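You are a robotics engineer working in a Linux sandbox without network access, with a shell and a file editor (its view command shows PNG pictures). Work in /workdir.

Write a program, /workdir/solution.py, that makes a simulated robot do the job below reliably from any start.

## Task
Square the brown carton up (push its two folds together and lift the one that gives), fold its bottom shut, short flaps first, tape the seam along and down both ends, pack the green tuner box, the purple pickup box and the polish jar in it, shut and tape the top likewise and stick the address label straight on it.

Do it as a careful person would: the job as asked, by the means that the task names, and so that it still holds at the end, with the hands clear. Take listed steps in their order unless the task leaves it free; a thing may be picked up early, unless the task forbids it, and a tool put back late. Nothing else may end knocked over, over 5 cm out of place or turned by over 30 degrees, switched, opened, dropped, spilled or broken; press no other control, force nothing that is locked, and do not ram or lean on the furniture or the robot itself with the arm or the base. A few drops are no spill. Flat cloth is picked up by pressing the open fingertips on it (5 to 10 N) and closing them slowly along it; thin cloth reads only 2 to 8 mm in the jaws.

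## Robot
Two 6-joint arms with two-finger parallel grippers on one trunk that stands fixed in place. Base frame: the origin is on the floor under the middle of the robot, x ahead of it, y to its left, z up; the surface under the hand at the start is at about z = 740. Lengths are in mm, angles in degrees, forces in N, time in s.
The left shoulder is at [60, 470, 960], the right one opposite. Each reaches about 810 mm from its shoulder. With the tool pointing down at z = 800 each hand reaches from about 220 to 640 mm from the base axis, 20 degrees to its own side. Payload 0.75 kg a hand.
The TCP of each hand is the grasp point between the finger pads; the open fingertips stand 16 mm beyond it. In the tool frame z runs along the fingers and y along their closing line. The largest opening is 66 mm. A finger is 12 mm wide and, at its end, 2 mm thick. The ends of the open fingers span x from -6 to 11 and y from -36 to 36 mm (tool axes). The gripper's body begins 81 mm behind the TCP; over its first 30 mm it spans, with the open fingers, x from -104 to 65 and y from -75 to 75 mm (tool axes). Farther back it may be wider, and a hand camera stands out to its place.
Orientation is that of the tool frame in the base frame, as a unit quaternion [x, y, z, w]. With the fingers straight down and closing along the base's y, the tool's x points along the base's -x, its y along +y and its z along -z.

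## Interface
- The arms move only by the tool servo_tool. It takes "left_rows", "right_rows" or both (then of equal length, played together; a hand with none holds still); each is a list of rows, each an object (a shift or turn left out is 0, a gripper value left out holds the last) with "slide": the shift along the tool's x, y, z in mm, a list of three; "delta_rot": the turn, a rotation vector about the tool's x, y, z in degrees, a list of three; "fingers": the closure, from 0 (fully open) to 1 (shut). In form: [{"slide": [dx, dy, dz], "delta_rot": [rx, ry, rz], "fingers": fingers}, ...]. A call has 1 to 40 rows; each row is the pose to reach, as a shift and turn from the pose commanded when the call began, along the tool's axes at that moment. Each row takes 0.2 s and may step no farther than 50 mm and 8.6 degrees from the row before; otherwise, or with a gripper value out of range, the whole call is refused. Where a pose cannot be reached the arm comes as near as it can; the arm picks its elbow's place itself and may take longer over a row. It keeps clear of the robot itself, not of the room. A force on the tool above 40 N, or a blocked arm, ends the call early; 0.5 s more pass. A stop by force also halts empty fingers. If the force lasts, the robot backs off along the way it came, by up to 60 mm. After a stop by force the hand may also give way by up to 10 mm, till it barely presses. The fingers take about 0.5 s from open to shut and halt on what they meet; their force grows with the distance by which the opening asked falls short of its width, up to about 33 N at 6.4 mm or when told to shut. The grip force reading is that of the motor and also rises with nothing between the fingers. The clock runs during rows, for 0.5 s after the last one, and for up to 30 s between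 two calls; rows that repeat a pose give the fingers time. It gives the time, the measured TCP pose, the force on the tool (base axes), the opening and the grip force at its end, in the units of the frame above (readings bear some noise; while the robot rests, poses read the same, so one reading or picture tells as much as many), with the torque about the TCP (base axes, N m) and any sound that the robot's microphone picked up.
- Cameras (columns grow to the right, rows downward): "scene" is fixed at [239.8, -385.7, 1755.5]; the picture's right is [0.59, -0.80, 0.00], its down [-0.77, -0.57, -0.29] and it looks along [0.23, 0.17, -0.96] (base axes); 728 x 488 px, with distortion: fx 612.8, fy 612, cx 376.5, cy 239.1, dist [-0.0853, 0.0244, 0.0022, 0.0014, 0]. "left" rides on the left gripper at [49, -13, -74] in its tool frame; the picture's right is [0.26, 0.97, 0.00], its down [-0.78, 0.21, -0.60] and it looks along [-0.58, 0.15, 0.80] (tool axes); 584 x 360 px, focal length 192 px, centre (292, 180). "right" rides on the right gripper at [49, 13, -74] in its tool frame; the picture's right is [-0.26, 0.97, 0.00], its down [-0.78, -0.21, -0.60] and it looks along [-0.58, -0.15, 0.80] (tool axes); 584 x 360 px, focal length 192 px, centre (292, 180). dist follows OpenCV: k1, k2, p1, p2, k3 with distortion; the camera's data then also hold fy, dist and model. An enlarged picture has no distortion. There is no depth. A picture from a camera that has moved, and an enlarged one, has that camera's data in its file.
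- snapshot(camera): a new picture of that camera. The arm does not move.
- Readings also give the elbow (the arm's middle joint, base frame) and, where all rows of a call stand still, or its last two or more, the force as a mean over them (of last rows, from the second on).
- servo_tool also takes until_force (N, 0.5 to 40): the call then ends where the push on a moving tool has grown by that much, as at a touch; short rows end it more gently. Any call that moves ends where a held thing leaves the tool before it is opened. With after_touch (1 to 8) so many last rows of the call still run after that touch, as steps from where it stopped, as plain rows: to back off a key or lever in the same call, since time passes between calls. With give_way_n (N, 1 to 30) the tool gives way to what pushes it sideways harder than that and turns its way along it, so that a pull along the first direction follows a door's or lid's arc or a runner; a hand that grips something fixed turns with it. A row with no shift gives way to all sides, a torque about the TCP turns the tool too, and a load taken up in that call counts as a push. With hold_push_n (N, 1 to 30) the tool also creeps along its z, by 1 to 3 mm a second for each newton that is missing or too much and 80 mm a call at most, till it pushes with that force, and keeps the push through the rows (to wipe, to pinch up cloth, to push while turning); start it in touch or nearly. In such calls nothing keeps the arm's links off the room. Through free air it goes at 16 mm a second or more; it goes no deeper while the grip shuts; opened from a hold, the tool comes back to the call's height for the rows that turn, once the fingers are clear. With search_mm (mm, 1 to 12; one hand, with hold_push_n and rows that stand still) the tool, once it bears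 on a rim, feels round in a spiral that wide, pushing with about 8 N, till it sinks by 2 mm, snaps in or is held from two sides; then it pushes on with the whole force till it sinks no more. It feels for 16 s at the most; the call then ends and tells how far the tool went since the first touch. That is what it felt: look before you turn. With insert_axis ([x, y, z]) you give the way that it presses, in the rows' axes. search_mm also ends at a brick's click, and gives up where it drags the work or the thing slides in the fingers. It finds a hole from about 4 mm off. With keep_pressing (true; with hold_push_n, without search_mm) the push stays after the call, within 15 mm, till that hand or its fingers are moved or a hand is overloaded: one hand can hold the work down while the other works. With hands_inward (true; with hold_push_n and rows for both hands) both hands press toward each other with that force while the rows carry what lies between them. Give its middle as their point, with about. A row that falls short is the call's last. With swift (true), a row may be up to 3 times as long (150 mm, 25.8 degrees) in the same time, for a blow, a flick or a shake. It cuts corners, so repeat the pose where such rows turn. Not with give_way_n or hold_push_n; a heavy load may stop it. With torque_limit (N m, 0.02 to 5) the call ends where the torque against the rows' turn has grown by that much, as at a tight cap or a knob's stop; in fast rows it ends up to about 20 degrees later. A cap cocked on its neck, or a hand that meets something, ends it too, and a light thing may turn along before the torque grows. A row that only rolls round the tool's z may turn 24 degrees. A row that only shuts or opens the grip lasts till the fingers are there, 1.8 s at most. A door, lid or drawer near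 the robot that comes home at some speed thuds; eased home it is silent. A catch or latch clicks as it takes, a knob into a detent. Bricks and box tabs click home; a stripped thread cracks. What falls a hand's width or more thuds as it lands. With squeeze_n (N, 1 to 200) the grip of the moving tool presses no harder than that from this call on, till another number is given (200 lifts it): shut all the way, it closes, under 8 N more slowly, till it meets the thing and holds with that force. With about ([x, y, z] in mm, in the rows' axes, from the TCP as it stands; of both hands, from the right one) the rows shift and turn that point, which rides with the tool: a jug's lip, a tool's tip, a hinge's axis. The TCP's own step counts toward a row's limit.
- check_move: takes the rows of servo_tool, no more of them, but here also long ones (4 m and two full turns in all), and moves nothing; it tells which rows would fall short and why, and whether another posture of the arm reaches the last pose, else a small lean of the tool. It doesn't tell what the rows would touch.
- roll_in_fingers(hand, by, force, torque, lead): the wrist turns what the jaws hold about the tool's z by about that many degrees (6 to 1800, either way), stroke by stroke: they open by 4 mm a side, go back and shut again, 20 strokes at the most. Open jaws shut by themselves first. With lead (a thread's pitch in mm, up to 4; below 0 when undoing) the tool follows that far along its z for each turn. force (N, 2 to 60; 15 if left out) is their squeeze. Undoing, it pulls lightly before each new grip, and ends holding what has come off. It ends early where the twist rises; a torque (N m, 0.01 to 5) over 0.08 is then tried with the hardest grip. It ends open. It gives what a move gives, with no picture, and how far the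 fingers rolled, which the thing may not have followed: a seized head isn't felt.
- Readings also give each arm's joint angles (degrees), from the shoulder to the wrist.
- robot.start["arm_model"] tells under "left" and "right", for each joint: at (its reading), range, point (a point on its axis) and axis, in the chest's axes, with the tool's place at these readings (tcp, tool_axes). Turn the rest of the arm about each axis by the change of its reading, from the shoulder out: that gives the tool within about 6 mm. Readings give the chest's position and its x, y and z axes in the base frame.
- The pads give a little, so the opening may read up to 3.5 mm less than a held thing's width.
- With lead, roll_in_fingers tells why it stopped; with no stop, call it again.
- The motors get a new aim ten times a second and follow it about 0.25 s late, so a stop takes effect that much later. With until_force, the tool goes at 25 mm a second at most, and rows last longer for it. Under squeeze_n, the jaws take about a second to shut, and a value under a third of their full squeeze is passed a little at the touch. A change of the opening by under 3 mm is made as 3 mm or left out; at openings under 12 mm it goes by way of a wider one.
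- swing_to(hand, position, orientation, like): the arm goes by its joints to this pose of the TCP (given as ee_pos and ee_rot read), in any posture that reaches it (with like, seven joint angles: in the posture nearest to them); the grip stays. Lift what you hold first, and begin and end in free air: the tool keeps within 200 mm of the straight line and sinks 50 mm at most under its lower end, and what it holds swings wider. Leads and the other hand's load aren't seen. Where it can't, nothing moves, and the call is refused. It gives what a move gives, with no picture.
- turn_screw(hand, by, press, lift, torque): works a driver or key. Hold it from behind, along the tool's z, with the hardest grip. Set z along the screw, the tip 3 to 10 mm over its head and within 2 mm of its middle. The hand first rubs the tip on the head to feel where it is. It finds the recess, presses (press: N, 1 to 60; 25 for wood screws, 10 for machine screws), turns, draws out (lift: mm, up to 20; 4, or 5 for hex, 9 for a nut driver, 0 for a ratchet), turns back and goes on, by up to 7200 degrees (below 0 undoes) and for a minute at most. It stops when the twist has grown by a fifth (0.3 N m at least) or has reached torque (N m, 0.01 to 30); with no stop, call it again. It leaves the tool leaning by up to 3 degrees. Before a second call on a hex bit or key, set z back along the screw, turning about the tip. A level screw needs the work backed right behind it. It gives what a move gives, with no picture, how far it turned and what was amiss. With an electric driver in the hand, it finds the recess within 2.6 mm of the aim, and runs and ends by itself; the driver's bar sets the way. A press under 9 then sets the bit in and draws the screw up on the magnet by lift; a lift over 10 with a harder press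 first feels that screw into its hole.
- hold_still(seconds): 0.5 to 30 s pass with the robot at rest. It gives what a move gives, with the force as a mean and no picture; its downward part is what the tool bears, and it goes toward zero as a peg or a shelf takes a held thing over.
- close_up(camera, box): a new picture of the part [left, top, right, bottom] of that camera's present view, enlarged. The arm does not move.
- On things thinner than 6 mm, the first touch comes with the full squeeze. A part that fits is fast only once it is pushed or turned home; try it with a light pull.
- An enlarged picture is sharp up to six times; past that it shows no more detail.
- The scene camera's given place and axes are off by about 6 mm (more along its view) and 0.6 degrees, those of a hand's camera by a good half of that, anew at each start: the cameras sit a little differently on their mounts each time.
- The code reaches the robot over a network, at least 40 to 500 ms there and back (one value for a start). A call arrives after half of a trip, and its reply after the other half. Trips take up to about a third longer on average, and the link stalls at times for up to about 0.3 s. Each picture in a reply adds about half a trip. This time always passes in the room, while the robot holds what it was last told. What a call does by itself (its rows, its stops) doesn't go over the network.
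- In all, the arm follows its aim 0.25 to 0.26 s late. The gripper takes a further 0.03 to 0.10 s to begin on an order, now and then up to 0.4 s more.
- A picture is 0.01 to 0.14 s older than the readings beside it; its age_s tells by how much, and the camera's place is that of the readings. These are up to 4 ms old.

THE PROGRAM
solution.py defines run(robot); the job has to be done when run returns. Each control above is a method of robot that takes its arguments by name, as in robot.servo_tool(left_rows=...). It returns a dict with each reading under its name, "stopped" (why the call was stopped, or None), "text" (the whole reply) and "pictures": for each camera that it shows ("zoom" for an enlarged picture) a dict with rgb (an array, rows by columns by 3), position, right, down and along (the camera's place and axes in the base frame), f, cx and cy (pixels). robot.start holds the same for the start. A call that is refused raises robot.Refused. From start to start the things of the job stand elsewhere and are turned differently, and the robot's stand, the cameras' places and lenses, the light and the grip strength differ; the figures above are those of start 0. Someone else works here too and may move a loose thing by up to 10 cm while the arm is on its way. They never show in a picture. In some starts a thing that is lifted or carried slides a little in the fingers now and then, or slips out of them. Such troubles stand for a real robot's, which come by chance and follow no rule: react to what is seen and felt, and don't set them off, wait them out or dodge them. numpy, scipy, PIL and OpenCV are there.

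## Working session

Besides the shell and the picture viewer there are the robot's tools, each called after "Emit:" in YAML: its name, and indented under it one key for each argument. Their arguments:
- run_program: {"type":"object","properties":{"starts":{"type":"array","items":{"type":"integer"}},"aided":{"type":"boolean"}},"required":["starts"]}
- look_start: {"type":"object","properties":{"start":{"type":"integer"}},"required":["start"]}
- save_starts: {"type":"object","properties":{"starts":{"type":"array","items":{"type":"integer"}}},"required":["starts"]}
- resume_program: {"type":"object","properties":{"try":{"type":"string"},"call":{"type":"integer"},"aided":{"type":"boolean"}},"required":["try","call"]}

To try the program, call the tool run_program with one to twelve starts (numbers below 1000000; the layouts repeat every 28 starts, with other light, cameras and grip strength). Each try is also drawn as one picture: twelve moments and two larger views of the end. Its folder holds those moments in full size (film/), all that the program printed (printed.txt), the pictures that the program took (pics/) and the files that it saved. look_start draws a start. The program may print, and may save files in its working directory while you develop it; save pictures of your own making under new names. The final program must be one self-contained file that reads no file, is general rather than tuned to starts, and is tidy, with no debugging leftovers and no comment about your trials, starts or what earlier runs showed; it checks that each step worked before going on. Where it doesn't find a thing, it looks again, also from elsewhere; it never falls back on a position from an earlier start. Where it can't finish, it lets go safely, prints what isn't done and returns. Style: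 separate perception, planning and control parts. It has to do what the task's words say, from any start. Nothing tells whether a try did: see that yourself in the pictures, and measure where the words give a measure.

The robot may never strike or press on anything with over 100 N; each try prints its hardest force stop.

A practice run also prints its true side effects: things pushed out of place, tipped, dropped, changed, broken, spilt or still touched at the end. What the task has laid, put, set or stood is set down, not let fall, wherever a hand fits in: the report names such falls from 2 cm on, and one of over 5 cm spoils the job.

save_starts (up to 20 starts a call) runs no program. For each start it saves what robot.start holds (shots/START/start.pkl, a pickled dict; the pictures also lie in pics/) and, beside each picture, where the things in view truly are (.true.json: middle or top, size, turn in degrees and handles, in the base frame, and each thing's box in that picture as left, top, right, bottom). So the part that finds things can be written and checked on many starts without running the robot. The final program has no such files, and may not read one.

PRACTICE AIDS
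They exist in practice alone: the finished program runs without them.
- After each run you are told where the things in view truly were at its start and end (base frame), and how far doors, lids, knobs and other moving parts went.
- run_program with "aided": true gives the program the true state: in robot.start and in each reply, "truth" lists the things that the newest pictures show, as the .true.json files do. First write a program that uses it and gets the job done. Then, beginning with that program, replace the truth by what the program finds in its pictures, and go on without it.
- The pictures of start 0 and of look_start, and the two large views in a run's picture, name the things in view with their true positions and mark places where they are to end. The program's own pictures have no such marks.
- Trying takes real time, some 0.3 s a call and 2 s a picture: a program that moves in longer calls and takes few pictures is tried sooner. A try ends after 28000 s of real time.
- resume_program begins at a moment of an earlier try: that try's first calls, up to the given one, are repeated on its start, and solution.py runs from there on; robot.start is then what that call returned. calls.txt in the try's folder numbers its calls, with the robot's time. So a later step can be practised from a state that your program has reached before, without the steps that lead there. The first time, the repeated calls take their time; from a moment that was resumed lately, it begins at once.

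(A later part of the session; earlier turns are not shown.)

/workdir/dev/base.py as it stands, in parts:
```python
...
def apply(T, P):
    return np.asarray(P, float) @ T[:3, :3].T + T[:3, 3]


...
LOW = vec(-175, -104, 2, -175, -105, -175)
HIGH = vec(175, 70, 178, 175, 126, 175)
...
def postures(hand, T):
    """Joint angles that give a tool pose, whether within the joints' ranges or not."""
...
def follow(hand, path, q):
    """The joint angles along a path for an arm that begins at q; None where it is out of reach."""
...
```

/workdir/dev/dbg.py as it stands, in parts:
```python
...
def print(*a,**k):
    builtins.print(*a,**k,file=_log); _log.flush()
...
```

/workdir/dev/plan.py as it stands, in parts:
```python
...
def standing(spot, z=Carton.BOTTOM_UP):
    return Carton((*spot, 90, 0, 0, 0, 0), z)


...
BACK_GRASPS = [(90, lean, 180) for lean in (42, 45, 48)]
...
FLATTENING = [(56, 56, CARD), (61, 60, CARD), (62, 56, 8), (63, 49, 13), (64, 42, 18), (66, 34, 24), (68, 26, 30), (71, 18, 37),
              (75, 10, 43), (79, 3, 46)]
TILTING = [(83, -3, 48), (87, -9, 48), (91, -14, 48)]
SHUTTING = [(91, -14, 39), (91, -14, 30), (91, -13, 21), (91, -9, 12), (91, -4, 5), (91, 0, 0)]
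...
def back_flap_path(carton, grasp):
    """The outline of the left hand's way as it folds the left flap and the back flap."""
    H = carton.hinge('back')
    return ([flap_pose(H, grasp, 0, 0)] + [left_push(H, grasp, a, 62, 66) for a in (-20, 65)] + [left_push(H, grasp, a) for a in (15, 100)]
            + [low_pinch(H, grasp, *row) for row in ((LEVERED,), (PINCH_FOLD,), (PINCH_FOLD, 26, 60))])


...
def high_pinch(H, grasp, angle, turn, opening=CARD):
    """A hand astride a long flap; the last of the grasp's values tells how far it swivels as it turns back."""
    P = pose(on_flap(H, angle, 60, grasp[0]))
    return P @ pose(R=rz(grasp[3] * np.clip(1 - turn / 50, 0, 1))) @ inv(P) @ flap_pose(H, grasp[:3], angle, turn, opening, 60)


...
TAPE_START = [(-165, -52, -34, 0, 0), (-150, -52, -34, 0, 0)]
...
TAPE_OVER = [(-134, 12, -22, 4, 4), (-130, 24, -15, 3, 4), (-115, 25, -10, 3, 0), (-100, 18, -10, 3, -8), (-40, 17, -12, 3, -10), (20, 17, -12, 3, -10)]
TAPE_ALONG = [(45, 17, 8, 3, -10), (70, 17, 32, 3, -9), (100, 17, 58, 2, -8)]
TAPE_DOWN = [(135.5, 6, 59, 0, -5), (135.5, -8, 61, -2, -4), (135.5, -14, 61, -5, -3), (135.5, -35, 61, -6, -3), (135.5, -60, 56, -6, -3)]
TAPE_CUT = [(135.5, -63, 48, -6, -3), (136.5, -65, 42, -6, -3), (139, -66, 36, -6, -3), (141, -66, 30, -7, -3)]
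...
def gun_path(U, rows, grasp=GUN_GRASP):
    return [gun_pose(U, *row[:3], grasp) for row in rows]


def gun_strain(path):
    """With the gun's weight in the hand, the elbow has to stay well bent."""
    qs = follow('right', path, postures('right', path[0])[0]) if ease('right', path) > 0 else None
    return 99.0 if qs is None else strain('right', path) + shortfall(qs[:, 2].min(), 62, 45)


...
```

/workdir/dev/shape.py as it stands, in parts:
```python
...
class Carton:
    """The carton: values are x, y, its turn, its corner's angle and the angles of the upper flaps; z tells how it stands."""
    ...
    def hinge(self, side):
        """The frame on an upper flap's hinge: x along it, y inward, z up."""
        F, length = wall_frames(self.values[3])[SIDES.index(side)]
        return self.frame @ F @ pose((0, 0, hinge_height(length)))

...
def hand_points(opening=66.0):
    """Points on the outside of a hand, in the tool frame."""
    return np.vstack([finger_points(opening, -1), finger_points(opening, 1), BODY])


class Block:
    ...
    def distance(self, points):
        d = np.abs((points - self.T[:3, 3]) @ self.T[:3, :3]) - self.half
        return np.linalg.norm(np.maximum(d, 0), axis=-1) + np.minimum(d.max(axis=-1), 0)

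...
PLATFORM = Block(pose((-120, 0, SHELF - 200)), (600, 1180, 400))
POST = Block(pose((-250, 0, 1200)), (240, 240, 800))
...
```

```bash
cd /workdir; cat dev/dbg.py; cat mk.py; cat lg.sh; cat dev/t9.py; ls runs | tail -5; ./lg.sh 069 200 | head -120
```

```text
import pickle, time, sys, builtins, base64, traceback
np.set_printoptions(precision=1, suppress=True, linewidth=200)
_log=open('log.txt','w')
def print(*a,**k):
    builtins.print(*a,**k,file=_log); _log.flush()
def I(v): return ','.join('%d'%round(x) for x in v)
BY_START={}; RESUME=None; STAGES=[]; TRUTH={}; JOB=None; VERBOSE=False
_notes=open('notes.txt','w')
_states=open('states.pkl','wb')
STOPS_SEEN=[]
class Proxy:
    def __init__(s,robot): s._r=robot; s.start=robot.start; s.n=0
    def __getattr__(s,k):
        f=getattr(s._r,k)
        def g(*a,**kw):
            r=f(*a,**kw); s.n+=1
            t=r.get('truth',[]); t=t if isinstance(t,list) else t.get('things',[])
            for x in t: TRUTH[x['name'].replace('brown carton ','').replace(' flap','')]=dict(x,n=s.n)
            if r.get('stopped'):
                print('   !%d %s'%(s.n,r['stopped'][:80]))
                if 'force' in r['stopped']:
                    STOPS_SEEN.append(s.n)
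                    if len([n for n in STOPS_SEEN if n>s.n-12])==2: raise Trouble('dev: force stops')
            for l in r['text'].split('\n'):
                if l.startswith('heard'): (l.replace('rip','').strip(', ')!='heard:') and print('   ',s.n,l[:60])
                elif k in('servo_tool','swing_to') and l.strip() and not l.startswith(('left','right','t:','chest','stop')): _notes.write('%d %s\n'%(s.n,l)); _notes.flush()
            return r
        return g
def truth(tag='',fresh=True,cam='scene'):
    n0=JOB.rig.robot.n-(0 if fresh else 6)
    if fresh: JOB.rig.robot.snapshot(camera=cam)
    T={k:t for k,t in TRUTH.items() if t['n']>n0}; g=lambda n: '%d'%T[n]['now'] if n in T else '-'; o=[]
    if 'brown carton' in T: t=T['brown carton']; o.append('C %s y%s t%s'%(I(t['centre']),t.get('yaw'),t.get('tilt')))
    o.append('wall '+(g('right wall') if 'right wall' in T else g('left wall')))
    for e in ('bottom','top'):
        v=[g('%s %s'%(k,e)) for k in ('left','right','front','back')]
        if any(x not in '-0' for x in v): o.append(e[0].upper()+'lrfb '+','.join(v))
    print('     ~',tag,'; '.join(o))
def show(tag='',*hands):
    rig=JOB.rig; r=rig.reply; s='[%s] #%d t=%.0f'%(tag,rig.robot.n,r['t'])
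    for h in hands or HANDS:
        A=rig.arm[h]
        s+=' | %s %s lag %s F %s w %.0f'%(h[0].upper(),I(apply(A.at,(0,0,16))),I(A.lag),I(A.force),A.width)+(' q '+I(A.q) if margin(A.q)<15 or A.q[2]<45 else '')
    print(s)
def zoom(P,half,cam='scene'):
    v=JOB.sight.view(cam); u=v.project(np.asarray(P,float)); T=v.pose(); h=max(30,half*v.f[0]/max(30,(P-T[:3,3])@T[:3,2])); H,W=v.rgb.shape[:2]; h=min(h,H/2); w=h*W/H
    x,y=np.clip(u[0],w,W-w),np.clip(u[1],h,H-h); JOB.rig.robot.close_up(camera=cam,box=[int(x-w),int(y-h),int(x+w),int(y+h)])
TRUE={'tape gun':'red tape gun','flat carton':'brown carton'}
def err(t):
    x=TRUTH.get(TRUE.get(t.name,t.name))
    if x is None or t.values is None: return '?'
    p=np.array(x['centre'][:2],float); y=x['yaw']+(90 if t.name in('flat carton','label feeder') else 0)
    if t.name=='tape gun': p=p+(rz(y)@vec(36,8,0))[:2]
    return I([*(t.values[:2]-p),0 if 'jar' in t.name else wrapped(t.values[2]-y,180)])
_locate=locate
def locate(views,thing,middle,reach):
    ok=_locate(views,thing,middle,reach)
    if not ok or VERBOSE: print('   locate #%d'%JOB.rig.robot.n,thing.name,ok,err(thing))
    return ok
def dump(name):
    j=JOB; d={k:v for k,v in j.__dict__.items() if k not in('rig','sight','things')}
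    import io
    st=dict(name=name,n=j.rig.robot.n,arms={h:a.__dict__ for h,a in j.rig.arm.items()},optics=j.sight.optics.__dict__,things={k:(t.values,t.z) for k,t in j.things.items()},job=freeze(d),truth=TRUTH)
    pickle.dump(st,_states); _states.flush()
def freeze(x):
    if isinstance(x,dict): return {k:freeze(v) for k,v in x.items()}
    if isinstance(x,list): return [freeze(v) for v in x]
    if type(x).__name__ in('Block','Carton'): return ('obj',type(x).__name__,x.__dict__)
    return x
def thaw(x):
    if isinstance(x,dict): return {k:thaw(v) for k,v in x.items()}
    if isinstance(x,list): return [thaw(v) for v in x]
    if isinstance(x,tuple) and len(x)==3 and isinstance(x[0],str) and x[0]=='obj':
        o=object.__new__(globals()[x[1]]); o.__dict__.update(x[2]); return o
    return x
def restore(robot,st):
    global JOB
    JOB=j=Job(Proxy(robot))
    if st:
        for h in HANDS: j.rig.arm[h].__dict__.update(st['arms'][h])
        j.sight.optics.__dict__.update(st['optics']); j.__dict__.update(thaw(st['job'])); TRUTH.update(st['truth']); j.rig.robot.n=st['n']
        for k,(v,z) in st['things'].items(): j.things[k].values,j.things[k].z=v,z
    return j
def run(robot):
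    j=restore(robot,pickle.loads(base64.b64decode(RESUME)) if RESUME else None)
    for name in BY_START.get(tuple(robot.start['left_ee_pos']),STAGES):
        t=time.process_time()
        try: (globals()[name](j) if name.startswith('x_') else getattr(j,name)())
        except Exception as e:
            print('FAILED',name,'#%d'%j.rig.robot.n,repr(e),' < '.join('%s:%d'%(f.name,f.lineno) for f in traceback.extract_tb(e.__traceback__)[::-1][:5])); truth('end'); show('end')
            builtins.print('FAILED',name,repr(e))
            if type(robot).__name__=='Mock': raise
            return
        if name=='survey': print('  err',' '.join('%s %s'%(k[:5],err(t)) for k,t in j.things.items() if 'carton' not in k),'carton',true_carton(),'|',j.rig.arm['left'].offset,j.rig.arm['right'].offset)
        truth('%s done #%d t=%.0f cpu %.0f:'%(name,j.rig.robot.n+1,j.rig.reply['t'],time.process_time()-t)); dump(name)
_moves=open('moves.pkl','wb'); _drive=Rig.drive
def _d(self,joints,*a,**k):
    r=_drive(self,joints,*a,**k)
    for h in joints:
        A=self.arm[h]
        if not r['stopped']: pickle.dump(dict(h=h,want=A.want,drag=A.drag,q=A.q,read=A.read,cmd=A.order(A.want,A.drag,A.push),push=A.push,F=A.force,w=A.width,n=self.robot.n,step=joints[h][-1]-joints[h][-2] if len(joints[h])>1 else 0*A.want),_moves); _moves.flush()
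    return r
Rig.drive=_d

def true_carton():
    t=TRUTH.get('brown carton'); c=JOB.carton
    if t is None or t['n']<JOB.rig.robot.n-4: return '?'
    p=np.array(t['centre'],float); yaw=t['yaw']+90
    w=TRUTH.get('right wall') or TRUTH.get('left wall'); a=w['now']
    if c.z!=Carton.LYING: p=p+rz(yaw)@vec(88.5*np.sin(np.radians(a)),-85*np.cos(np.radians(a)),0)*(1 if c.z==Carton.BOTTOM_UP else -1)
    return I([*(c.values[:2]-p[:2]),wrapped(c.values[2]-yaw,180),c.values[3]-a])
_fit_carton=fit_carton; LAST=[]
def fit_carton(*a,**k):
    r=_fit_carton(*a,**k); LAST.append('%.2f'%r[1]); return r
_see=Job.see_carton
def see(self,*a,**k):
    LAST.clear()
    try: return _see(self,*a,**k)
    finally: print('   see #%d'%self.rig.robot.n,*LAST,I(self.carton.values),'err',true_carton())
Job.see_carton=see

TRIES=3
def show_gun(U):
    rig=JOB.rig; A=rig.arm['right']; g=inv(U)@A.at@inv(JOB.on_gun)
    print('  gun #%d %s phi %.0f lag %s F %s w %.0f'%(rig.robot.n,I(apply(g,ROLLER)),np.degrees(np.arctan2(-g[0,0],-g[2,0])),I(A.lag@U[:3,:3]),I(A.force@U[:3,:3]),A.width),'rip'*JOB.heard('rip'))

def x_label(j):
    global SLOPES_L,label_place,plan_label
    SLOPES_L=(47,); c=j.carton; p=apply(c.base,(0,-20,0)); fake=standing((p[0],p[1],51),TABLE+7.5-SURFACE-47); _p=plan_label; _l=label_place
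    label_place=lambda c,s:_l(fake,s); plan_label=lambda f,c,b:_p(f,fake,b); j.label()
def x_label2(j):
    global PINCHES
    PINCHES=((10,-35),); x_label(j)

def keep(name,views,*extra):
    with open('keep_%s.pkl'%name,'ab') as f: pickle.dump(([{k:(v.__dict__ if k=='optics' else v) for k,v in w.__dict__.items() if k not in('scores','tones')} for w in views],extra),f)
#!/usr/bin/env python3
"""mk.py stage,stage,... [extra files] [@try_start:stage] [-v] -> solution.py"""
import sys,glob,pickle,base64
files='base shape eye find geo plan job dbg'.split(); res=None; tail=''
for a in sys.argv[2:]:
    if a.startswith('@'): res=a[1:].split(':')
    elif '=' in a:
        n,st=a.split('='); tail+='BY_START[%r]=%r\n'%(tuple(pickle.load(open('/workdir/shots/%s/start.pkl'%n,'rb'))['left_ee_pos']),st.split(','))
    elif a=='-v': tail+='VERBOSE=True\n'
    else: files.append(a)
src='\n\n'.join(open('/workdir/dev/'+a+'.py').read() for a in files)+'\nSTAGES=%r\n'%sys.argv[1].split(',')+tail
if res:
    t,s=res[0].split('_'); d='/workdir/runs/%03d_start%s'%(int(t),s); best=None
    with open(d+'/states.pkl','rb') as f:
        try:
            while True:
                st=pickle.load(f)
                if st['name']==res[1]: best=st
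        except EOFError: pass
    print('resume',d,'state n',best['n'],'first call',open(d+'/calls.txt').readline().strip())
    src+='RESUME=%r\n'%base64.b64encode(pickle.dumps(best))
open('/workdir/solution.py','w').write(src)
compile(src,'solution.py','exec')
#!/bin/bash
# lg.sh [run number] [width]: logs of the last run
n=${1:-$(ls /workdir/runs | tail -1 | cut -c1-3)}
for d in /workdir/runs/${n}_*; do echo "== $(basename $d)"; cut -c1-${2:-200} $d/log.txt; grep -v -E '^$|^FAILED' $d/printed.txt | tail -3 | cut -c1-200; done
import os,sys; os.chdir('/workdir/tmp')
exec(open('/workdir/solution.py').read())
from builtins import print
np.set_printoptions(precision=0,suppress=True)
LAY=pickle.load(open('layouts.pkl','rb'))
def blocks_of(L):
    T=things_of_the_job(); out=[]
    for k in ('tape gun','label feeder','leaflet'): T[k].values=np.array(LAY[L][k],float); out+=T[k].blocks
    return out
def tr(f,*a):
    try: return f(*a)
    except Trouble as e: return 'NO '+str(e)
def kept(path):
    out=[]
    with open(path,'rb') as f:
        try:
            while True:
                ws,extra=pickle.load(f); vs=[]
                for w in ws:
                    v=object.__new__(View); v.__dict__.update(w); v.optics=Optics(); v.optics.__dict__.update(w['optics']); v.scores={}
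                    l=np.log(cv2.GaussianBlur(v.rgb.astype(np.float32),(0,0),0.7)+6); v.tones=np.dstack([l[...,0]-l[...,1],l[...,2]-l[...,1],l[...,1]]); vs.append(v)
                out.append((vs,*extra))
        except EOFError: return out
def draw(v,sets,P=None,half=90,k=4):
    im=cv2.resize(v.rgb[...,::-1],None,fx=k,fy=k,interpolation=cv2.INTER_CUBIC); im=np.ascontiguousarray((255*(im/255.)**0.75).astype(np.uint8))
    for solids,c in sets:
        for s in solids:
            px=(v.project(s)+.5)*k-.5; cv2.polylines(im,[np.round(px[hull(px)]).astype(np.int32)],True,c,1)
    if P is None: return im
    u=(v.project(P)*k).astype(int); h=half*k; im=cv2.copyMakeBorder(im,h,h,h,h,0); u=np.clip(u,0,(im.shape[1]-2*h,im.shape[0]-2*h)); return im[u[1]:u[1]+2*h,u[0]:u[0]+2*h]
exec(sys.argv[1])
065_start32
066_start32
067_start32
068_start32
069_start32
== 069_start32
   see #222 0.92 425,-154,45,88,90,89,90,89 err 3,-8,0,0
plan (30, -68, 5.75) [130, 40, 0]
[gun] #228 t=385 | R 429,-568,858 lag 3,-2,6 F 1,2,-13 w 22
   gun err 4,-13,-1
     ~  C 357,-206,876 y-45.0 t90; wall 87; Blrfb 90,90,90,90; Tlrfb -1,-,3,-
    {'name': 'red tape gun', 'centre': [460.0, -538.0, 872.0], 'size': [307.0, 125.0, 58.0], 'yaw': 10.0, 'tilt': 1, 'foot_top_z': [840.0, 903.0], 'handles': [[371.0, -571.0, 873.0]], 'n': 229}
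   gunfit -3,-1,-1,0,0,-1 51 1.00; -3,-1,-1,0,0,-1 51 1.00; -3,-1,-1,0,0,0 52 1.00;
  gun #235 -132,1,-50 phi -34 lag -3,0,-2 F -22,-13,-4 w 22 
  gun #236 -134,2,-50 phi -34 lag -1,-1,-2 F -22,-13,-5 w 22 
  gun #237 -130,0,1 phi -27 lag -4,1,-4 F -5,0,-13 w 22 rip
   felt 3,0,0
  gun #238 25,4,18 phi -13 lag -3,-3,0 F -6,-11,8 w 22 rip
     ~  C 357,-206,876 y-45.0 t90; wall 88; Blrfb 90,-,90,90; Tlrfb -1,0,3,-
[steady] #242 t=411 | L 447,-89,939 lag 2,0,-3 F 5,-6,18 w 0
  gun #243 102,4,13 phi 57 lag 1,-3,1 F -12,9,-2 w 22 rip
     ~  C 351,-201,876 y-45.0 t90; wall 87; Blrfb 90,90,90,90; Tlrfb -1,-,3,-
  gun #245 107,4,13 phi 57 lag 1,-3,1 F -12,10,-1 w 22 
  gun #246 113,4,13 phi 57 lag 0,-3,1 F -12,10,-1 w 22 rip
  gun #247 117,4,13 phi 57 lag 1,-3,1 F -12,10,0 w 22 
  gun #248 122,4,13 phi 57 lag 1,-3,1 F -12,10,-3 w 22 
  gun #249 128,5,13 phi 57 lag 0,-3,1 F -12,10,-1 w 22 
  gun #250 141,8,1 phi 55 lag -3,-5,9 F -12,10,-5 w 22 
   edge 9,0,0
  gun #251 133,4,-16 phi 59 lag 6,-2,-2 F 6,-2,1 w 22 
   wall 9,0,0
  gun #252 129,4,-64 phi 56 lag 8,0,3 F 17,-11,-7 w 22 rip
  gun #255 127,3,-66 phi 48 lag 8,-1,3 F 18,-12,-6 w 22 
  gun #256 131,3,-64 phi 42 lag 4,-1,-1 F 20,-11,-3 w 22 
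  gun #257 132,0,-63 phi 37 lag 5,1,-2 F 17,-11,-2 w 22 
  gun #258 130,-1,-61 phi 31 lag 7,0,-3 F 16,-11,-1 w 22 
     ~  C 366,-215,876 y-43.0 t90; wall 88; Blrfb 90,90,90,90; Tlrfb -1,-,3,-
    261 heard: snap
     ~ tape done #281 t=466 cpu 2: C 365,-215,876 y-43.0 t90; wall 88; Blrfb 90,90,90,90; Tlrfb -1,-,-,-
plan (420, -130, 20) {'left': (20, 35, 180), 'right': (50, 20, 0)}
   see #286 0.75 430,-163,47,87,90,89,90,89 err 2,-11,0,-1
[held] #289 t=491 | L 340,-77,867 lag 0,0,-1 F -15,18,4 w 66 | R 524,-255,862 lag 1,1,-1 F 1,-11,-5 w 66 q 12,56,43,33,104,56
     ~  C 368,-219,876 y-40.0 t90; wall 88; Blrfb 90,90,90,90; Tlrfb -1,0,-,1
[turning] #291 t=497 | L 418,-7,955 lag 2,0,-2 F -9,15,4 w 66 | R 418,-253,942 lag 2,0,1 F 9,-12,-8 w 66
     ~  C 326,-122,915 y-86.0 t90; wall 87; Blrfb 89,89,90,90; Tlrfb -1,0,-,0
[turning] #293 t=504 | L 417,-8,947 lag 3,1,-4 F -9,15,4 w 66 | R 421,-254,952 lag -1,0,1 F 12,-11,-9 w 66
     ~  C 500,-120,981 y-91.0 t89; wall 87; Blrfb 89,89,90,90; Tlrfb -1,0,-,0
[turning] #295 t=509 | L 376,-10,837 lag 0,2,-4 F -8,21,6 w 66 | R 461,-246,844 lag 1,0,-3 F -8,-15,6 w 66
     ~  C 490,-92,792 y-71.0 t90; wall 87; Blrfb 89,89,90,-; Tlrfb 2,2,3,0
[turning] #297 t=510 | L 376,-12,833 lag 0,4,-10 F -15,27,13 w 66 | R 462,-247,838 lag 0,1,-6 F -6,-16,10 w 66
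     ~  C 491,-93,792 y-71.0 t90; wall 87; Blrfb 89,89,90,-; Tlrfb 1,1,3,0
[turning] #299 t=511 | L 377,-14,833 lag -1,6,-17 F -15,29,16 w 66 | R 463,-250,826 lag -1,4,-2 F -8,-18,6 w 66
     ~  C 492,-95,792 y-71.0 t90; wall 87; Blrfb 89,89,90,90; Tlrfb 1,1,3,-
   !301 stopped in row 1 (left hand): the force on the tool passed its limit at 40 N (th
[turning] #301 t=512 | L 377,-16,833 lag 0,0,0 F -1,3,0 w 66 | R 464,-252,820 lag -2,6,-2 F 0,-2,0 w 66
     ~  C 493,-97,792 y-71.0 t90; wall 87; Blrfb 89,89,90,90; Tlrfb 1,1,3,-
   see #311 0.91 416,-135,18,92,1,2,2,4 err 8,-13,-1,4
     ~ turn_over done #312 t=530 cpu 10: C 493,-97,792 y-71.0 t90; wall 87; Blrfb 89,-,-,-; Tlrfb 1,1,3,0
plan work (440, -100, 51) 3.2
   see #317 0.92 416,-135,18,92,2,3,0,4 err 7,-12,-1,4
   see #325 0.95 440,-94,48,92,3,4,-2,4 err 10,-10,-2,4
     ~ move_to_work done #326 t=549 cpu 3: C 489,-18,792 y-40.0 t90; wall 87; Blrfb -,89,90,90; Tlrfb 1,0,3,0
plan pack polis 0,0,26 9,49,-87 0.2
   see #337 0.91 439,-94,48,92,3,1,-3,3 err 9,-10,-2,4
[put] #341 t=578 | R 490,-140,757 lag -1,2,2 F -2,-2,4 w 66
   in 483,-133,748 [477.0, -125.0, 768.0]
plan pack green 0,0,26 -26,0,-97 0.1
   see #354 0.84 439,-94,48,92,3,1,-3,3 err 9,-10,-2,4
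[put] #358 t=608 | R 400,-59,758 lag 0,0,-1 F 3,2,5 w 66
   in 403,-62,748 [397.0, -56.0, 764.0]
plan pack purpl 0,0,26 50,0,-87 0.1
   see #371 0.85 439,-94,48,92,3,1,-3,3 err 10,-10,-2,4
[put] #375 t=632 | R 397,-56,792 lag 1,0,0 F -3,-3,4 w 66
   in 403,-62,782 [398.0, -57.0, 800.0]
     ~ pack done #378 t=635 cpu 2: C 489,-18,792 y-40.0 t90; wall 87; Blrfb 89,89,90,90; Tlrfb 1,0,3,0
plan work (440, -100, 51) 3.1
plan (90, 45, 180) (-83, 40, 0, 42, 180) (-97, -52, 180, -25) (-99, -34, 0, 0)
   see #383 0.93 439,-94,48,92,3,1,-2,4 err 10,-10,-2,4
     ~ slid C 489,-18,792 y-40.0 t90; wall 87; Blrfb 89,89,90,90; Tlrfb 1,0,3,0
   see #391 0.79 439,-94,49,93,3,3,-2,3 err 9,-10,-1,5
[square] #394 t=657 | L 432,21,917 lag -1,-1,-3 F -10,14,3 w 2 | R 551,-164,907 lag -3,3,-2 F -4,-5,0 w 2
     ~  C 491,-24,792 y-39.0 t90; wall 87; Blrfb 89,89,90,90; Tlrfb 0,0,1,0
[short] #396 t=662 | R 483,-107,838 lag -1,0,-7 F 1,2,8 w 56
     ~  C 491,-26,792 y-40.0 t90; wall 87; Blrfb 89,89,90,90; Tlrfb 0,95,1,0
[press 5] #404 t=676 | R 476,-186,829 lag 3,3,7 F -21,-7,4 w 0 q 19,59,49,39,101,56
   see #410 0.85 445,-104,50,92,2,2,100,3 err 11,-11,-1,4
[pushed] #413 t=688 | L 434,0,866 lag 2,-5,9 F -11,16,4 w 65
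     ~  C 564,-56,792 y-57.0 t90; wall 87; Blrfb 89,89,90,90; Tlrfb 2,103,2,0
[pushed] #417 t=694 | L 429,22,825 lag 5,-8,18 F -2,5,3 w 40
     ~  C 564,-56,792 y-57.0 t90; wall 87; Blrfb 89,89,90,90; Tlrfb 1,103,2,0
[press 5] #422 t=698 | L 431,20,827 lag 3,-5,16 F -4,5,0 w 40
     ~ low C 564,-56,792 y-57.0 t90; wall 87; Blrfb 89,89,90,90; Tlrfb 1,103,2,0
[24] #424 t=700 | L 427,12,840 lag 2,-3,7 F -5,9,2 w 22
     ~  C 564,-56,792 y-57.0 t90; wall 88; Blrfb 89,89,90,90; Tlrfb 1,103,2,0
[56] #426 t=702 | L 428,12,847 lag 2,-2,4 F -4,11,3 w 0
     ~  C 564,-56,792 y-57.0 t90; wall 88; Blrfb 89,89,90,90; Tlrfb 1,103,2,0
unreachable right None
FAILED close_flaps #427 Trouble('the right hand cannot reach') play:265 < move:306 < fold_back:1943 < close_flaps:1986 < run:2305
     ~ end C 564,-56,792 y-57.0 t90; wall 88; Blrfb 89,89,90,90; Tlrfb 1,103,2,0
[end] #428 t=702 | L 428,12,847 lag 2,-2,4 F -4,11,3 w 0 | R 479,-191,827 lag 0,8,9 F 0,-2,3 w 0 q 18,59,49,39,101,56
```

```bash
cd /workdir; cat dev/shape.py | sed -n 1,125p; cat dev/ed.py; ./mk.py survey; python3 dev/t9.py "
import time
for z in (Carton.BOTTOM_UP,Carton.TOP_UP):
  print('z',z)
  out=[]
  for x in (380,400,420,440):
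    for y in range(-240,-90,20):
      for t in (30,37,44,51,58):
        c=standing((x,y,t),z); b=min(back_flap_cost(c,g,[]) for g in BACK_GRASPS)
        if b>4: continue
        tp=tape_cost(c)
        if tp>4: continue
        f=min(front_flap_cost(c,g,[]) for g in HOLDS)
        if f>4: continue
        p=gun_strain(pin_path(c,(-83,40,0,42,180))[1:]); H=c.hinge('back')
        hp=gun_strain([high_pinch(H,(-97,-52,180,-25),*r) for r in FLATTENING[::3]+TILTING[::2]+SHUTTING[2::3]])
        out.append((round(b+tp+f+p+hp,1),x,y,t,round(b,1),round(tp,1),round(f,1),round(p,1),round(hp,1)))
  for o in sorted(out)[:14]: print(*o)
"
```

```text
def lattice(xs, ys, zs):
    return np.array(np.meshgrid(xs, ys, zs), float).reshape(3, -1).T


def cuboid(size, middle=(0, 0, 0)):
    return lattice(*[(-s / 2, s / 2) for s in size]) + middle


def cylinder(radius, low, high, n=20):
    a = np.linspace(0, 2 * np.pi, n, endpoint=False)
    return np.array([(radius * np.cos(t), radius * np.sin(t), z) for t in a for z in (low, high)])


def place(x, y, yaw, z=TABLE):
    return pose((x, y, z), rz(yaw))


def heading(v):
    return np.degrees(np.arctan2(v[1], v[0]))


def wrapped(angle, period=360.0):
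    return (angle + period / 2) % period - period / 2


LENGTH, WIDTH, WALL, FLAP, CARD = 240.0, 170.0, 101.0, 85.5, 3.5
SIDES = ('left', 'front', 'right', 'back')


def wall_frames(corner):
    """Frames in the middle of the carton's walls (x along the wall, y inward, z toward the upper flaps) and their lengths.

    The carton's own frame has x along the seam toward the left and y toward the front wall; corner is 90 when it is square.
    """
    c, s = WIDTH / 2 * np.cos(np.radians(corner)), WIDTH / 2 * np.sin(np.radians(corner))
    ends = np.array([(LENGTH / 2 - c, -s, 0), (LENGTH / 2 + c, s, 0), (c - LENGTH / 2, s, 0), (-LENGTH / 2 - c, -s, 0)])
    return [(pose((a + b) / 2, rz(heading(b - a))) @ pose((0, -CARD / 2, 0)), length)
            for a, b, length in zip(ends, np.roll(ends, -1, axis=0), (WIDTH, LENGTH) * 2)]


def hinge_height(length):
    return 51.0 if length == LENGTH else 47.0


def carton_solids(K, corner, upper, lower):
    """The twelve panels of the carton; upper and lower give the angles by which its flaps are folded in."""
    out = []
    for (F, length), up, down in zip(wall_frames(corner), upper, lower):
        h = hinge_height(length)
        out.append(apply(K @ F, cuboid((length, CARD, 2 * h))))
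        for k, angle in ((1, up), (-1, down)):
            c, s = np.cos(np.radians(angle)), np.sin(np.radians(angle))
            panel = cuboid((length - 3, CARD, FLAP), (0, 0, FLAP / 2)) @ np.array([[1, 0, 0], [0, c, -s], [0, s, c]])
            out.append(apply(K @ F, (panel + (0, 0, h)) * (1, 1, k)))
    return out


def lying_frame(x, y, yaw, corner):
    """The carton's frame when its front wall lies at this place on the table, the bottom flaps toward the robot."""
    c, s = WIDTH / 2 * np.cos(np.radians(corner)), WIDTH / 2 * np.sin(np.radians(corner))
    return place(x, y, yaw) @ pose((0, -c, CARD + s), np.column_stack([Y, -Z, -X]))


class Carton:
    """The carton: values are x, y, its turn, its corner's angle and the angles of the upper flaps; z tells how it stands."""

    name = 'carton'
    LYING, BOTTOM_UP, TOP_UP = TABLE, TABLE + 136.5, TABLE + 53.5

    def __init__(self, values=None, z=TABLE):
        self.values, self.z = None if values is None else np.array(values, float), z

    @property
    def base(self):
        return place(*self.values[:3])

    @property
    def frame(self):
        x, y, yaw, corner = self.values[:4]
        return lying_frame(x, y, yaw, corner) if self.z == self.LYING else place(x, y, yaw + 90, self.z)

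    @property
    def seam(self):
        """The frame in the middle of the upper opening, at the height of the short flaps' hinges."""
        return self.frame @ pose((0, 0, hinge_height(WIDTH)))

    def hinge(self, side):
        """The frame on an upper flap's hinge: x along it, y inward, z up."""
        F, length = wall_frames(self.values[3])[SIDES.index(side)]
        return self.frame @ F @ pose((0, 0, hinge_height(length)))

    @property
    def solids(self):
        return carton_solids(self.frame, self.values[3], self.values[4:], [90.0 * (self.z == self.TOP_UP)] * 4)

    def parts(self, values):
        return {'brown': Carton(values, self.z).solids}

    @property
    def blocks(self):
        P = apply(inv(self.base), np.vstack(self.solids))
        return [Block(self.base @ pose((P.min(0) + P.max(0)) / 2), np.ptp(P, axis=0))]


ITEMS = {'green tuner box': (115.0, 50.0, 34.0), 'purple pickup box': (90.0, 52.0, 38.0), 'polish jar': (52.0, 52.0, 42.0)}
FEEDER, LABEL = (120.0, 118.0, 75.0), (46.0, 76.0, 0.4)
EASEL = pose(R=ry(30))
HANDLE = cuboid((129, 18, 29), (-125, -24, 0))
ROLL = cylinder(52.5, -23, 25, 24) + (0, 1.5, 0)
ROLLER = vec(105.0, -63.5, 0)
ON_ROLLER = cylinder(12, -23, 25, 12) + ROLLER
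STRIP = np.array([(x, y, z) for x, y in ((47, 23), (46, 22), (95, -70), (94, -71)) for z in (-23, 25)], float)
GUN = np.vstack([cylinder(54, -29, 29, 8), lattice((94, 118), (-74, -38), (-29, 29)), lattice((-193, -130), (-33, -11), (-18, 18))])


def item_solids(name, T):
    size = ITEMS[name]
    return [apply(T, cylinder(size[0] / 2, 0, size[2]) if name == 'polish jar' else cuboid(size, (0, 0, size[2] / 2)))]


def finger_points(opening, side):
    return np.vstack([lattice((-3 - 0.25 * d, 11 + 0.24 * d), [side * (opening / 2 + w) for w in (0, 2 + 0.36 * d)], (16 - d,))
                      for d in (0, 20, 42, 65)])


def sub(f,a,b,n=1):
    f='/workdir/dev/'+f+'.py'; s=open(f).read(); assert s.count(a)>=1,(f,a); open(f,'w').write(s.replace(a,b) if n==0 else s.replace(a,b,n))
def cut(f,a,b,new):
    f='/workdir/dev/'+f+'.py'; s=open(f).read(); i=s.index(a); j=len(s) if b is None else s.index(b,i); open(f,'w').write(s[:i]+new+s[j:])
def add(f,new):
    open('/workdir/dev/'+f+'.py','a').write(new)
z 876.5
1.1 380 -140 51 0.5 0.3 0.4 0.0 0.0
1.1 380 -120 51 0.5 0.3 0.4 0.0 0.0
1.1 380 -100 51 0.5 0.3 0.4 0.0 0.0
1.1 400 -120 51 0.5 0.1 0.3 0.0 0.1
1.1 420 -140 44 0.5 0.3 0.3 0.0 0.0
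1.1 420 -120 44 0.6 0.2 0.3 0.0 0.0
1.2 420 -180 44 0.5 0.2 0.5 0.0 0.0
1.2 420 -160 44 0.5 0.3 0.4 0.0 0.0
1.2 440 -160 44 0.5 0.1 0.4 0.0 0.1
1.3 400 -160 44 0.5 0.5 0.4 0.0 0.0
1.3 400 -140 44 0.5 0.4 0.3 0.0 0.0
1.3 400 -140 51 0.5 0.2 0.5 0.0 0.0
1.3 400 -120 44 0.6 0.4 0.3 0.0 0.0
1.3 400 -100 51 0.5 0.1 0.3 0.1 0.3
z 793.5
4.6 380 -140 30 1.7 2.6 0.3 0.0 0.0
5.0 400 -140 30 1.4 3.2 0.3 0.0 0.0
7.9 440 -100 51 0.9 1.7 0.5 1.1 3.7
```

```bash
cd /workdir; sed -n 125,185p dev/shape.py | grep -n -E "PLATFORM|POST|TOP =|SHELF|def column" ; cat > tmp/e1.txt <<'E'
def why(hand,path):
    first=postures(hand,path[0]); qs=follow(hand,path,first[0]) if first else None
    if qs is None: return 'far'
    P=np.vstack([apply(T,hand_points()) for T in path])
    v={'J%d'%(i+1):np.minimum(qs[:,i]-LOW[i],HIGH[i]-qs[:,i]).min() for i in range(6)}
    v.update(elb=qs[:,2].min()-18,fold=160-qs[:,2].max(),w=np.abs(qs[:,4]).min()-4,pl=PLATFORM.distance(P).min()-8,po=POST.distance(P).min(),st=60-np.abs(np.diff(qs,axis=0)).max())
    k=min(v,key=v.get); return '%s%d'%(k,v[k])+('/%d'%qs[:,2].min() if qs[:,2].min()<62 else '')
z=Carton.TOP_UP
for t in (23,30,37,44,51):
  print('turn',t)
  for x in (380,400,420,440,460):
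    o=[]
    for y in (-220,-180,-140,-100):
        c=standing((x,y,t),z); H=c.hinge('back')
        o.append('%-26s'%' '.join([why('left',back_flap_path(c,BACK_GRASPS[0])),why('right',gun_path(c.seam, TAPE_START[:1] + TAPE_OVER[1::2] + TAPE_ALONG + TAPE_DOWN[::2] + TAPE_CUT[-1:])),'%.0f'%gun_strain([high_pinch(H,(-97,-52,180,-25),*r) for r in FLATTENING[::3]+TILTING[::2]+SHUTTING[2::3]])]))
    print(x,*o)
E
python3 dev/t9.py "$(cat tmp/e1.txt)"
```

```text
33:SHELF = 833.0
34:PLATFORM = Block(pose((-120, 0, SHELF - 200)), (600, 1180, 400))
35:POST = Block(pose((-250, 0, 1200)), (240, 240, 800))
36:TOP = Block(pose((600, 0, TABLE - 100)), (900, 2400, 200))
39:def column(hand):
turn 23
380 st8/55 st-5 0              st-6 st-7/40 0             st-26 far 0                st-20 far 0               
400 st6/49 st-10/61 0          st-1 st0/39 0              st-17 far 0                st-38 far 0               
420 st3/42 st-13/60 0          st-3/59 st5/37 0           st-8 far 0                 st-23 far 0               
440 st1/32 st-15/59 0          st-7/53 st1/35 0           st-16 far 0                st-25 far 0               
460 far st-16/57 0             st-11/46 st-1/31 0         st-22/61 far 0             st-36 far 0               
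turn 30
380 st12/60 st-26 0            st-1 st-13/61 0            st-20 st5/38 0             st-23 far 0               
400 st13/55 st-27 0            st0 st-16/61 0             st-18 st0/38 0             st-28 far 0               
420 J212/50 st-26 0            st2 st-17/61 0             st-14 st-3/38 0            st-37 far 0               
440 J210/43 st-24 0            st5/60 st-17/60 0          st-9 st-5/36 0             st-29 far 0               
460 J28/33 st-21 0             st9/54 st-16/59 0          st-4 st-6/34 0             st-20 far 0               
turn 37
380 J211/56 st-28 0            w13 st-26 0                st7 st-18/61 0             st-9 st-4/39 0            
400 J210/53 st-24 0            w14 st-25 0                st3 st-18 0                st-16 st-7/40 0           
420 J28/50 st-20 0             st13 st-22 0               st0 st-17 0                st-19 st-7/40 0           
440 J26/46 st-15 0             st12 st-18 0               st0 st-15 0                st-19 st-7/39 0           
460 J24/41 st-10 0             st13/59 st-14 0            st0 st-12/61 0             st-17 st-5/38 0           
turn 44
380 J26/45 st-13 0             pl14 st-22 0               w11 st-23 0                w6 st-17 0                
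400 J25/42 st-7 0              J215 st-16 0               w11 st-19 0                w6 st-15 0                
420 J23/39 st-5 0              J214/60 st-10 0            w11 st-14 0                w6 st-12 0                
440 J20/33 st-11 0             J212/58 st-4 0             w12 st-9 0                 w7 st-8 0                 
460 J2-2/26 st-16/54 0         J211/54 st-1/57 0          w14 st-4/60 1              st7 st-4/60 2             
turn 51
380 J2-2/27 st-19 0            J211/55 st-3 0             pl12 st-11 0               pl12 st-14 0              
400 J2-5/20 st-26 0            J210/53 st-11 0            w16 st-4 0                 w12 st-8 0                
420 far st-31/54 0             J29/51 st-17/57 0          w16 st-3/58 0              w11 st-2/58 1             
440 far st-36/42 1             J27/47 st-22/46 1          w16 st-8/48 2              w11 st2/48 4              
460 far st-38/21 2             J25/43 st-26/30 4          J215 st-12/33 99           w11 st0/33 99             
```

```bash
cd /workdir; sed -i 's/^def why(hand,path):/def why(hand,path):\n    path=path[:1]+route(path[0],path[1:],40,10)/' tmp/e1.txt; python3 dev/t9.py "$(cat tmp/e1.txt)"
```

```text
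turn 23
380 J217/55 w11 0              w13 J210/40 0              w8 far 0                   w3 far 0                  
400 J215/49 w11/61 0           w15 J210/39 0              w9 far 0                   w5 far 0                  
420 J214/42 w11/60 0           w16/59 J29/37 0            w10 far 0                  w5 far 0                  
440 J29/32 w12/59 0            w17/53 J28/35 0            w11 far 0                  w5 far 0                  
460 far w13/57 0               J216/46 J26/31 0           w11/61 far 0               w6 far 0                  
turn 30
380 J215/60 w13 0              w13 w11/61 0               w9 J29/38 0                w4 far 0                  
400 J213/55 w12 0              w15 w12/61 0               w10 J29/38 0               w6 far 0                  
420 J212/50 w13 0              w16 w12/61 0               w12 J29/38 0               w7 far 0                  
440 J210/43 w13 0              J218/60 w13/60 0           w13 J28/36 0               w8 far 0                  
460 J28/33 w14 0               J216/54 w13/59 0           w14 J28/34 0               w9 far 0                  
turn 37
380 J211/56 w14 0              w13 w13 0                  w8 w12/61 0                w3 J210/39 0              
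400 J210/53 w14 0              w14 w13 0                  w9 w13 0                   w5 J210/40 0              
420 J28/50 w14 0               w15 w14 0                  w11 w13 0                  w7 J210/40 0              
440 J26/46 w14 0               J216 w14 0                 w12 w14 0                  w8 J210/39 0              
460 J24/41 w15 0               J214/59 w15 0              w14 w15/61 0               w10 J29/38 0              
turn 44
380 J26/45 w15 0               pl14 w14 0                 w11 w14 0                  w6 w13 0                  
400 J25/42 w15 0               J215 w14 0                 w11 w14 0                  w6 w14 0                  
420 J23/39 w14 0               J214/60 w15 0              w11 w14 0                  w6 w16 0                  
440 J20/33 w14 0               J212/58 w15 0              w12 w15 0                  w7 w16 0                  
460 J2-2/26 w15/54 0           J211/54 w15/57 0           w14 w16/60 1               w9 w17/60 2               
turn 51
380 J2-2/27 w15 0              J211/55 w14 0              pl12 w15 0                 pl12 w15 0                
400 J2-5/20 w14 0              J210/53 w14 0              w16 w15 0                  w12 w15 0                 
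420 far w13/54 0               J29/51 w14/57 0            w16 w15/58 0               w11 w16/58 1              
440 far w12/42 1               J27/47 w14/46 1            w16 J215/48 2              w11 J215/48 4             
460 far J22/21 2               J25/43 J26/30 4            J215 J28/33 99             w11 J28/33 99             
```

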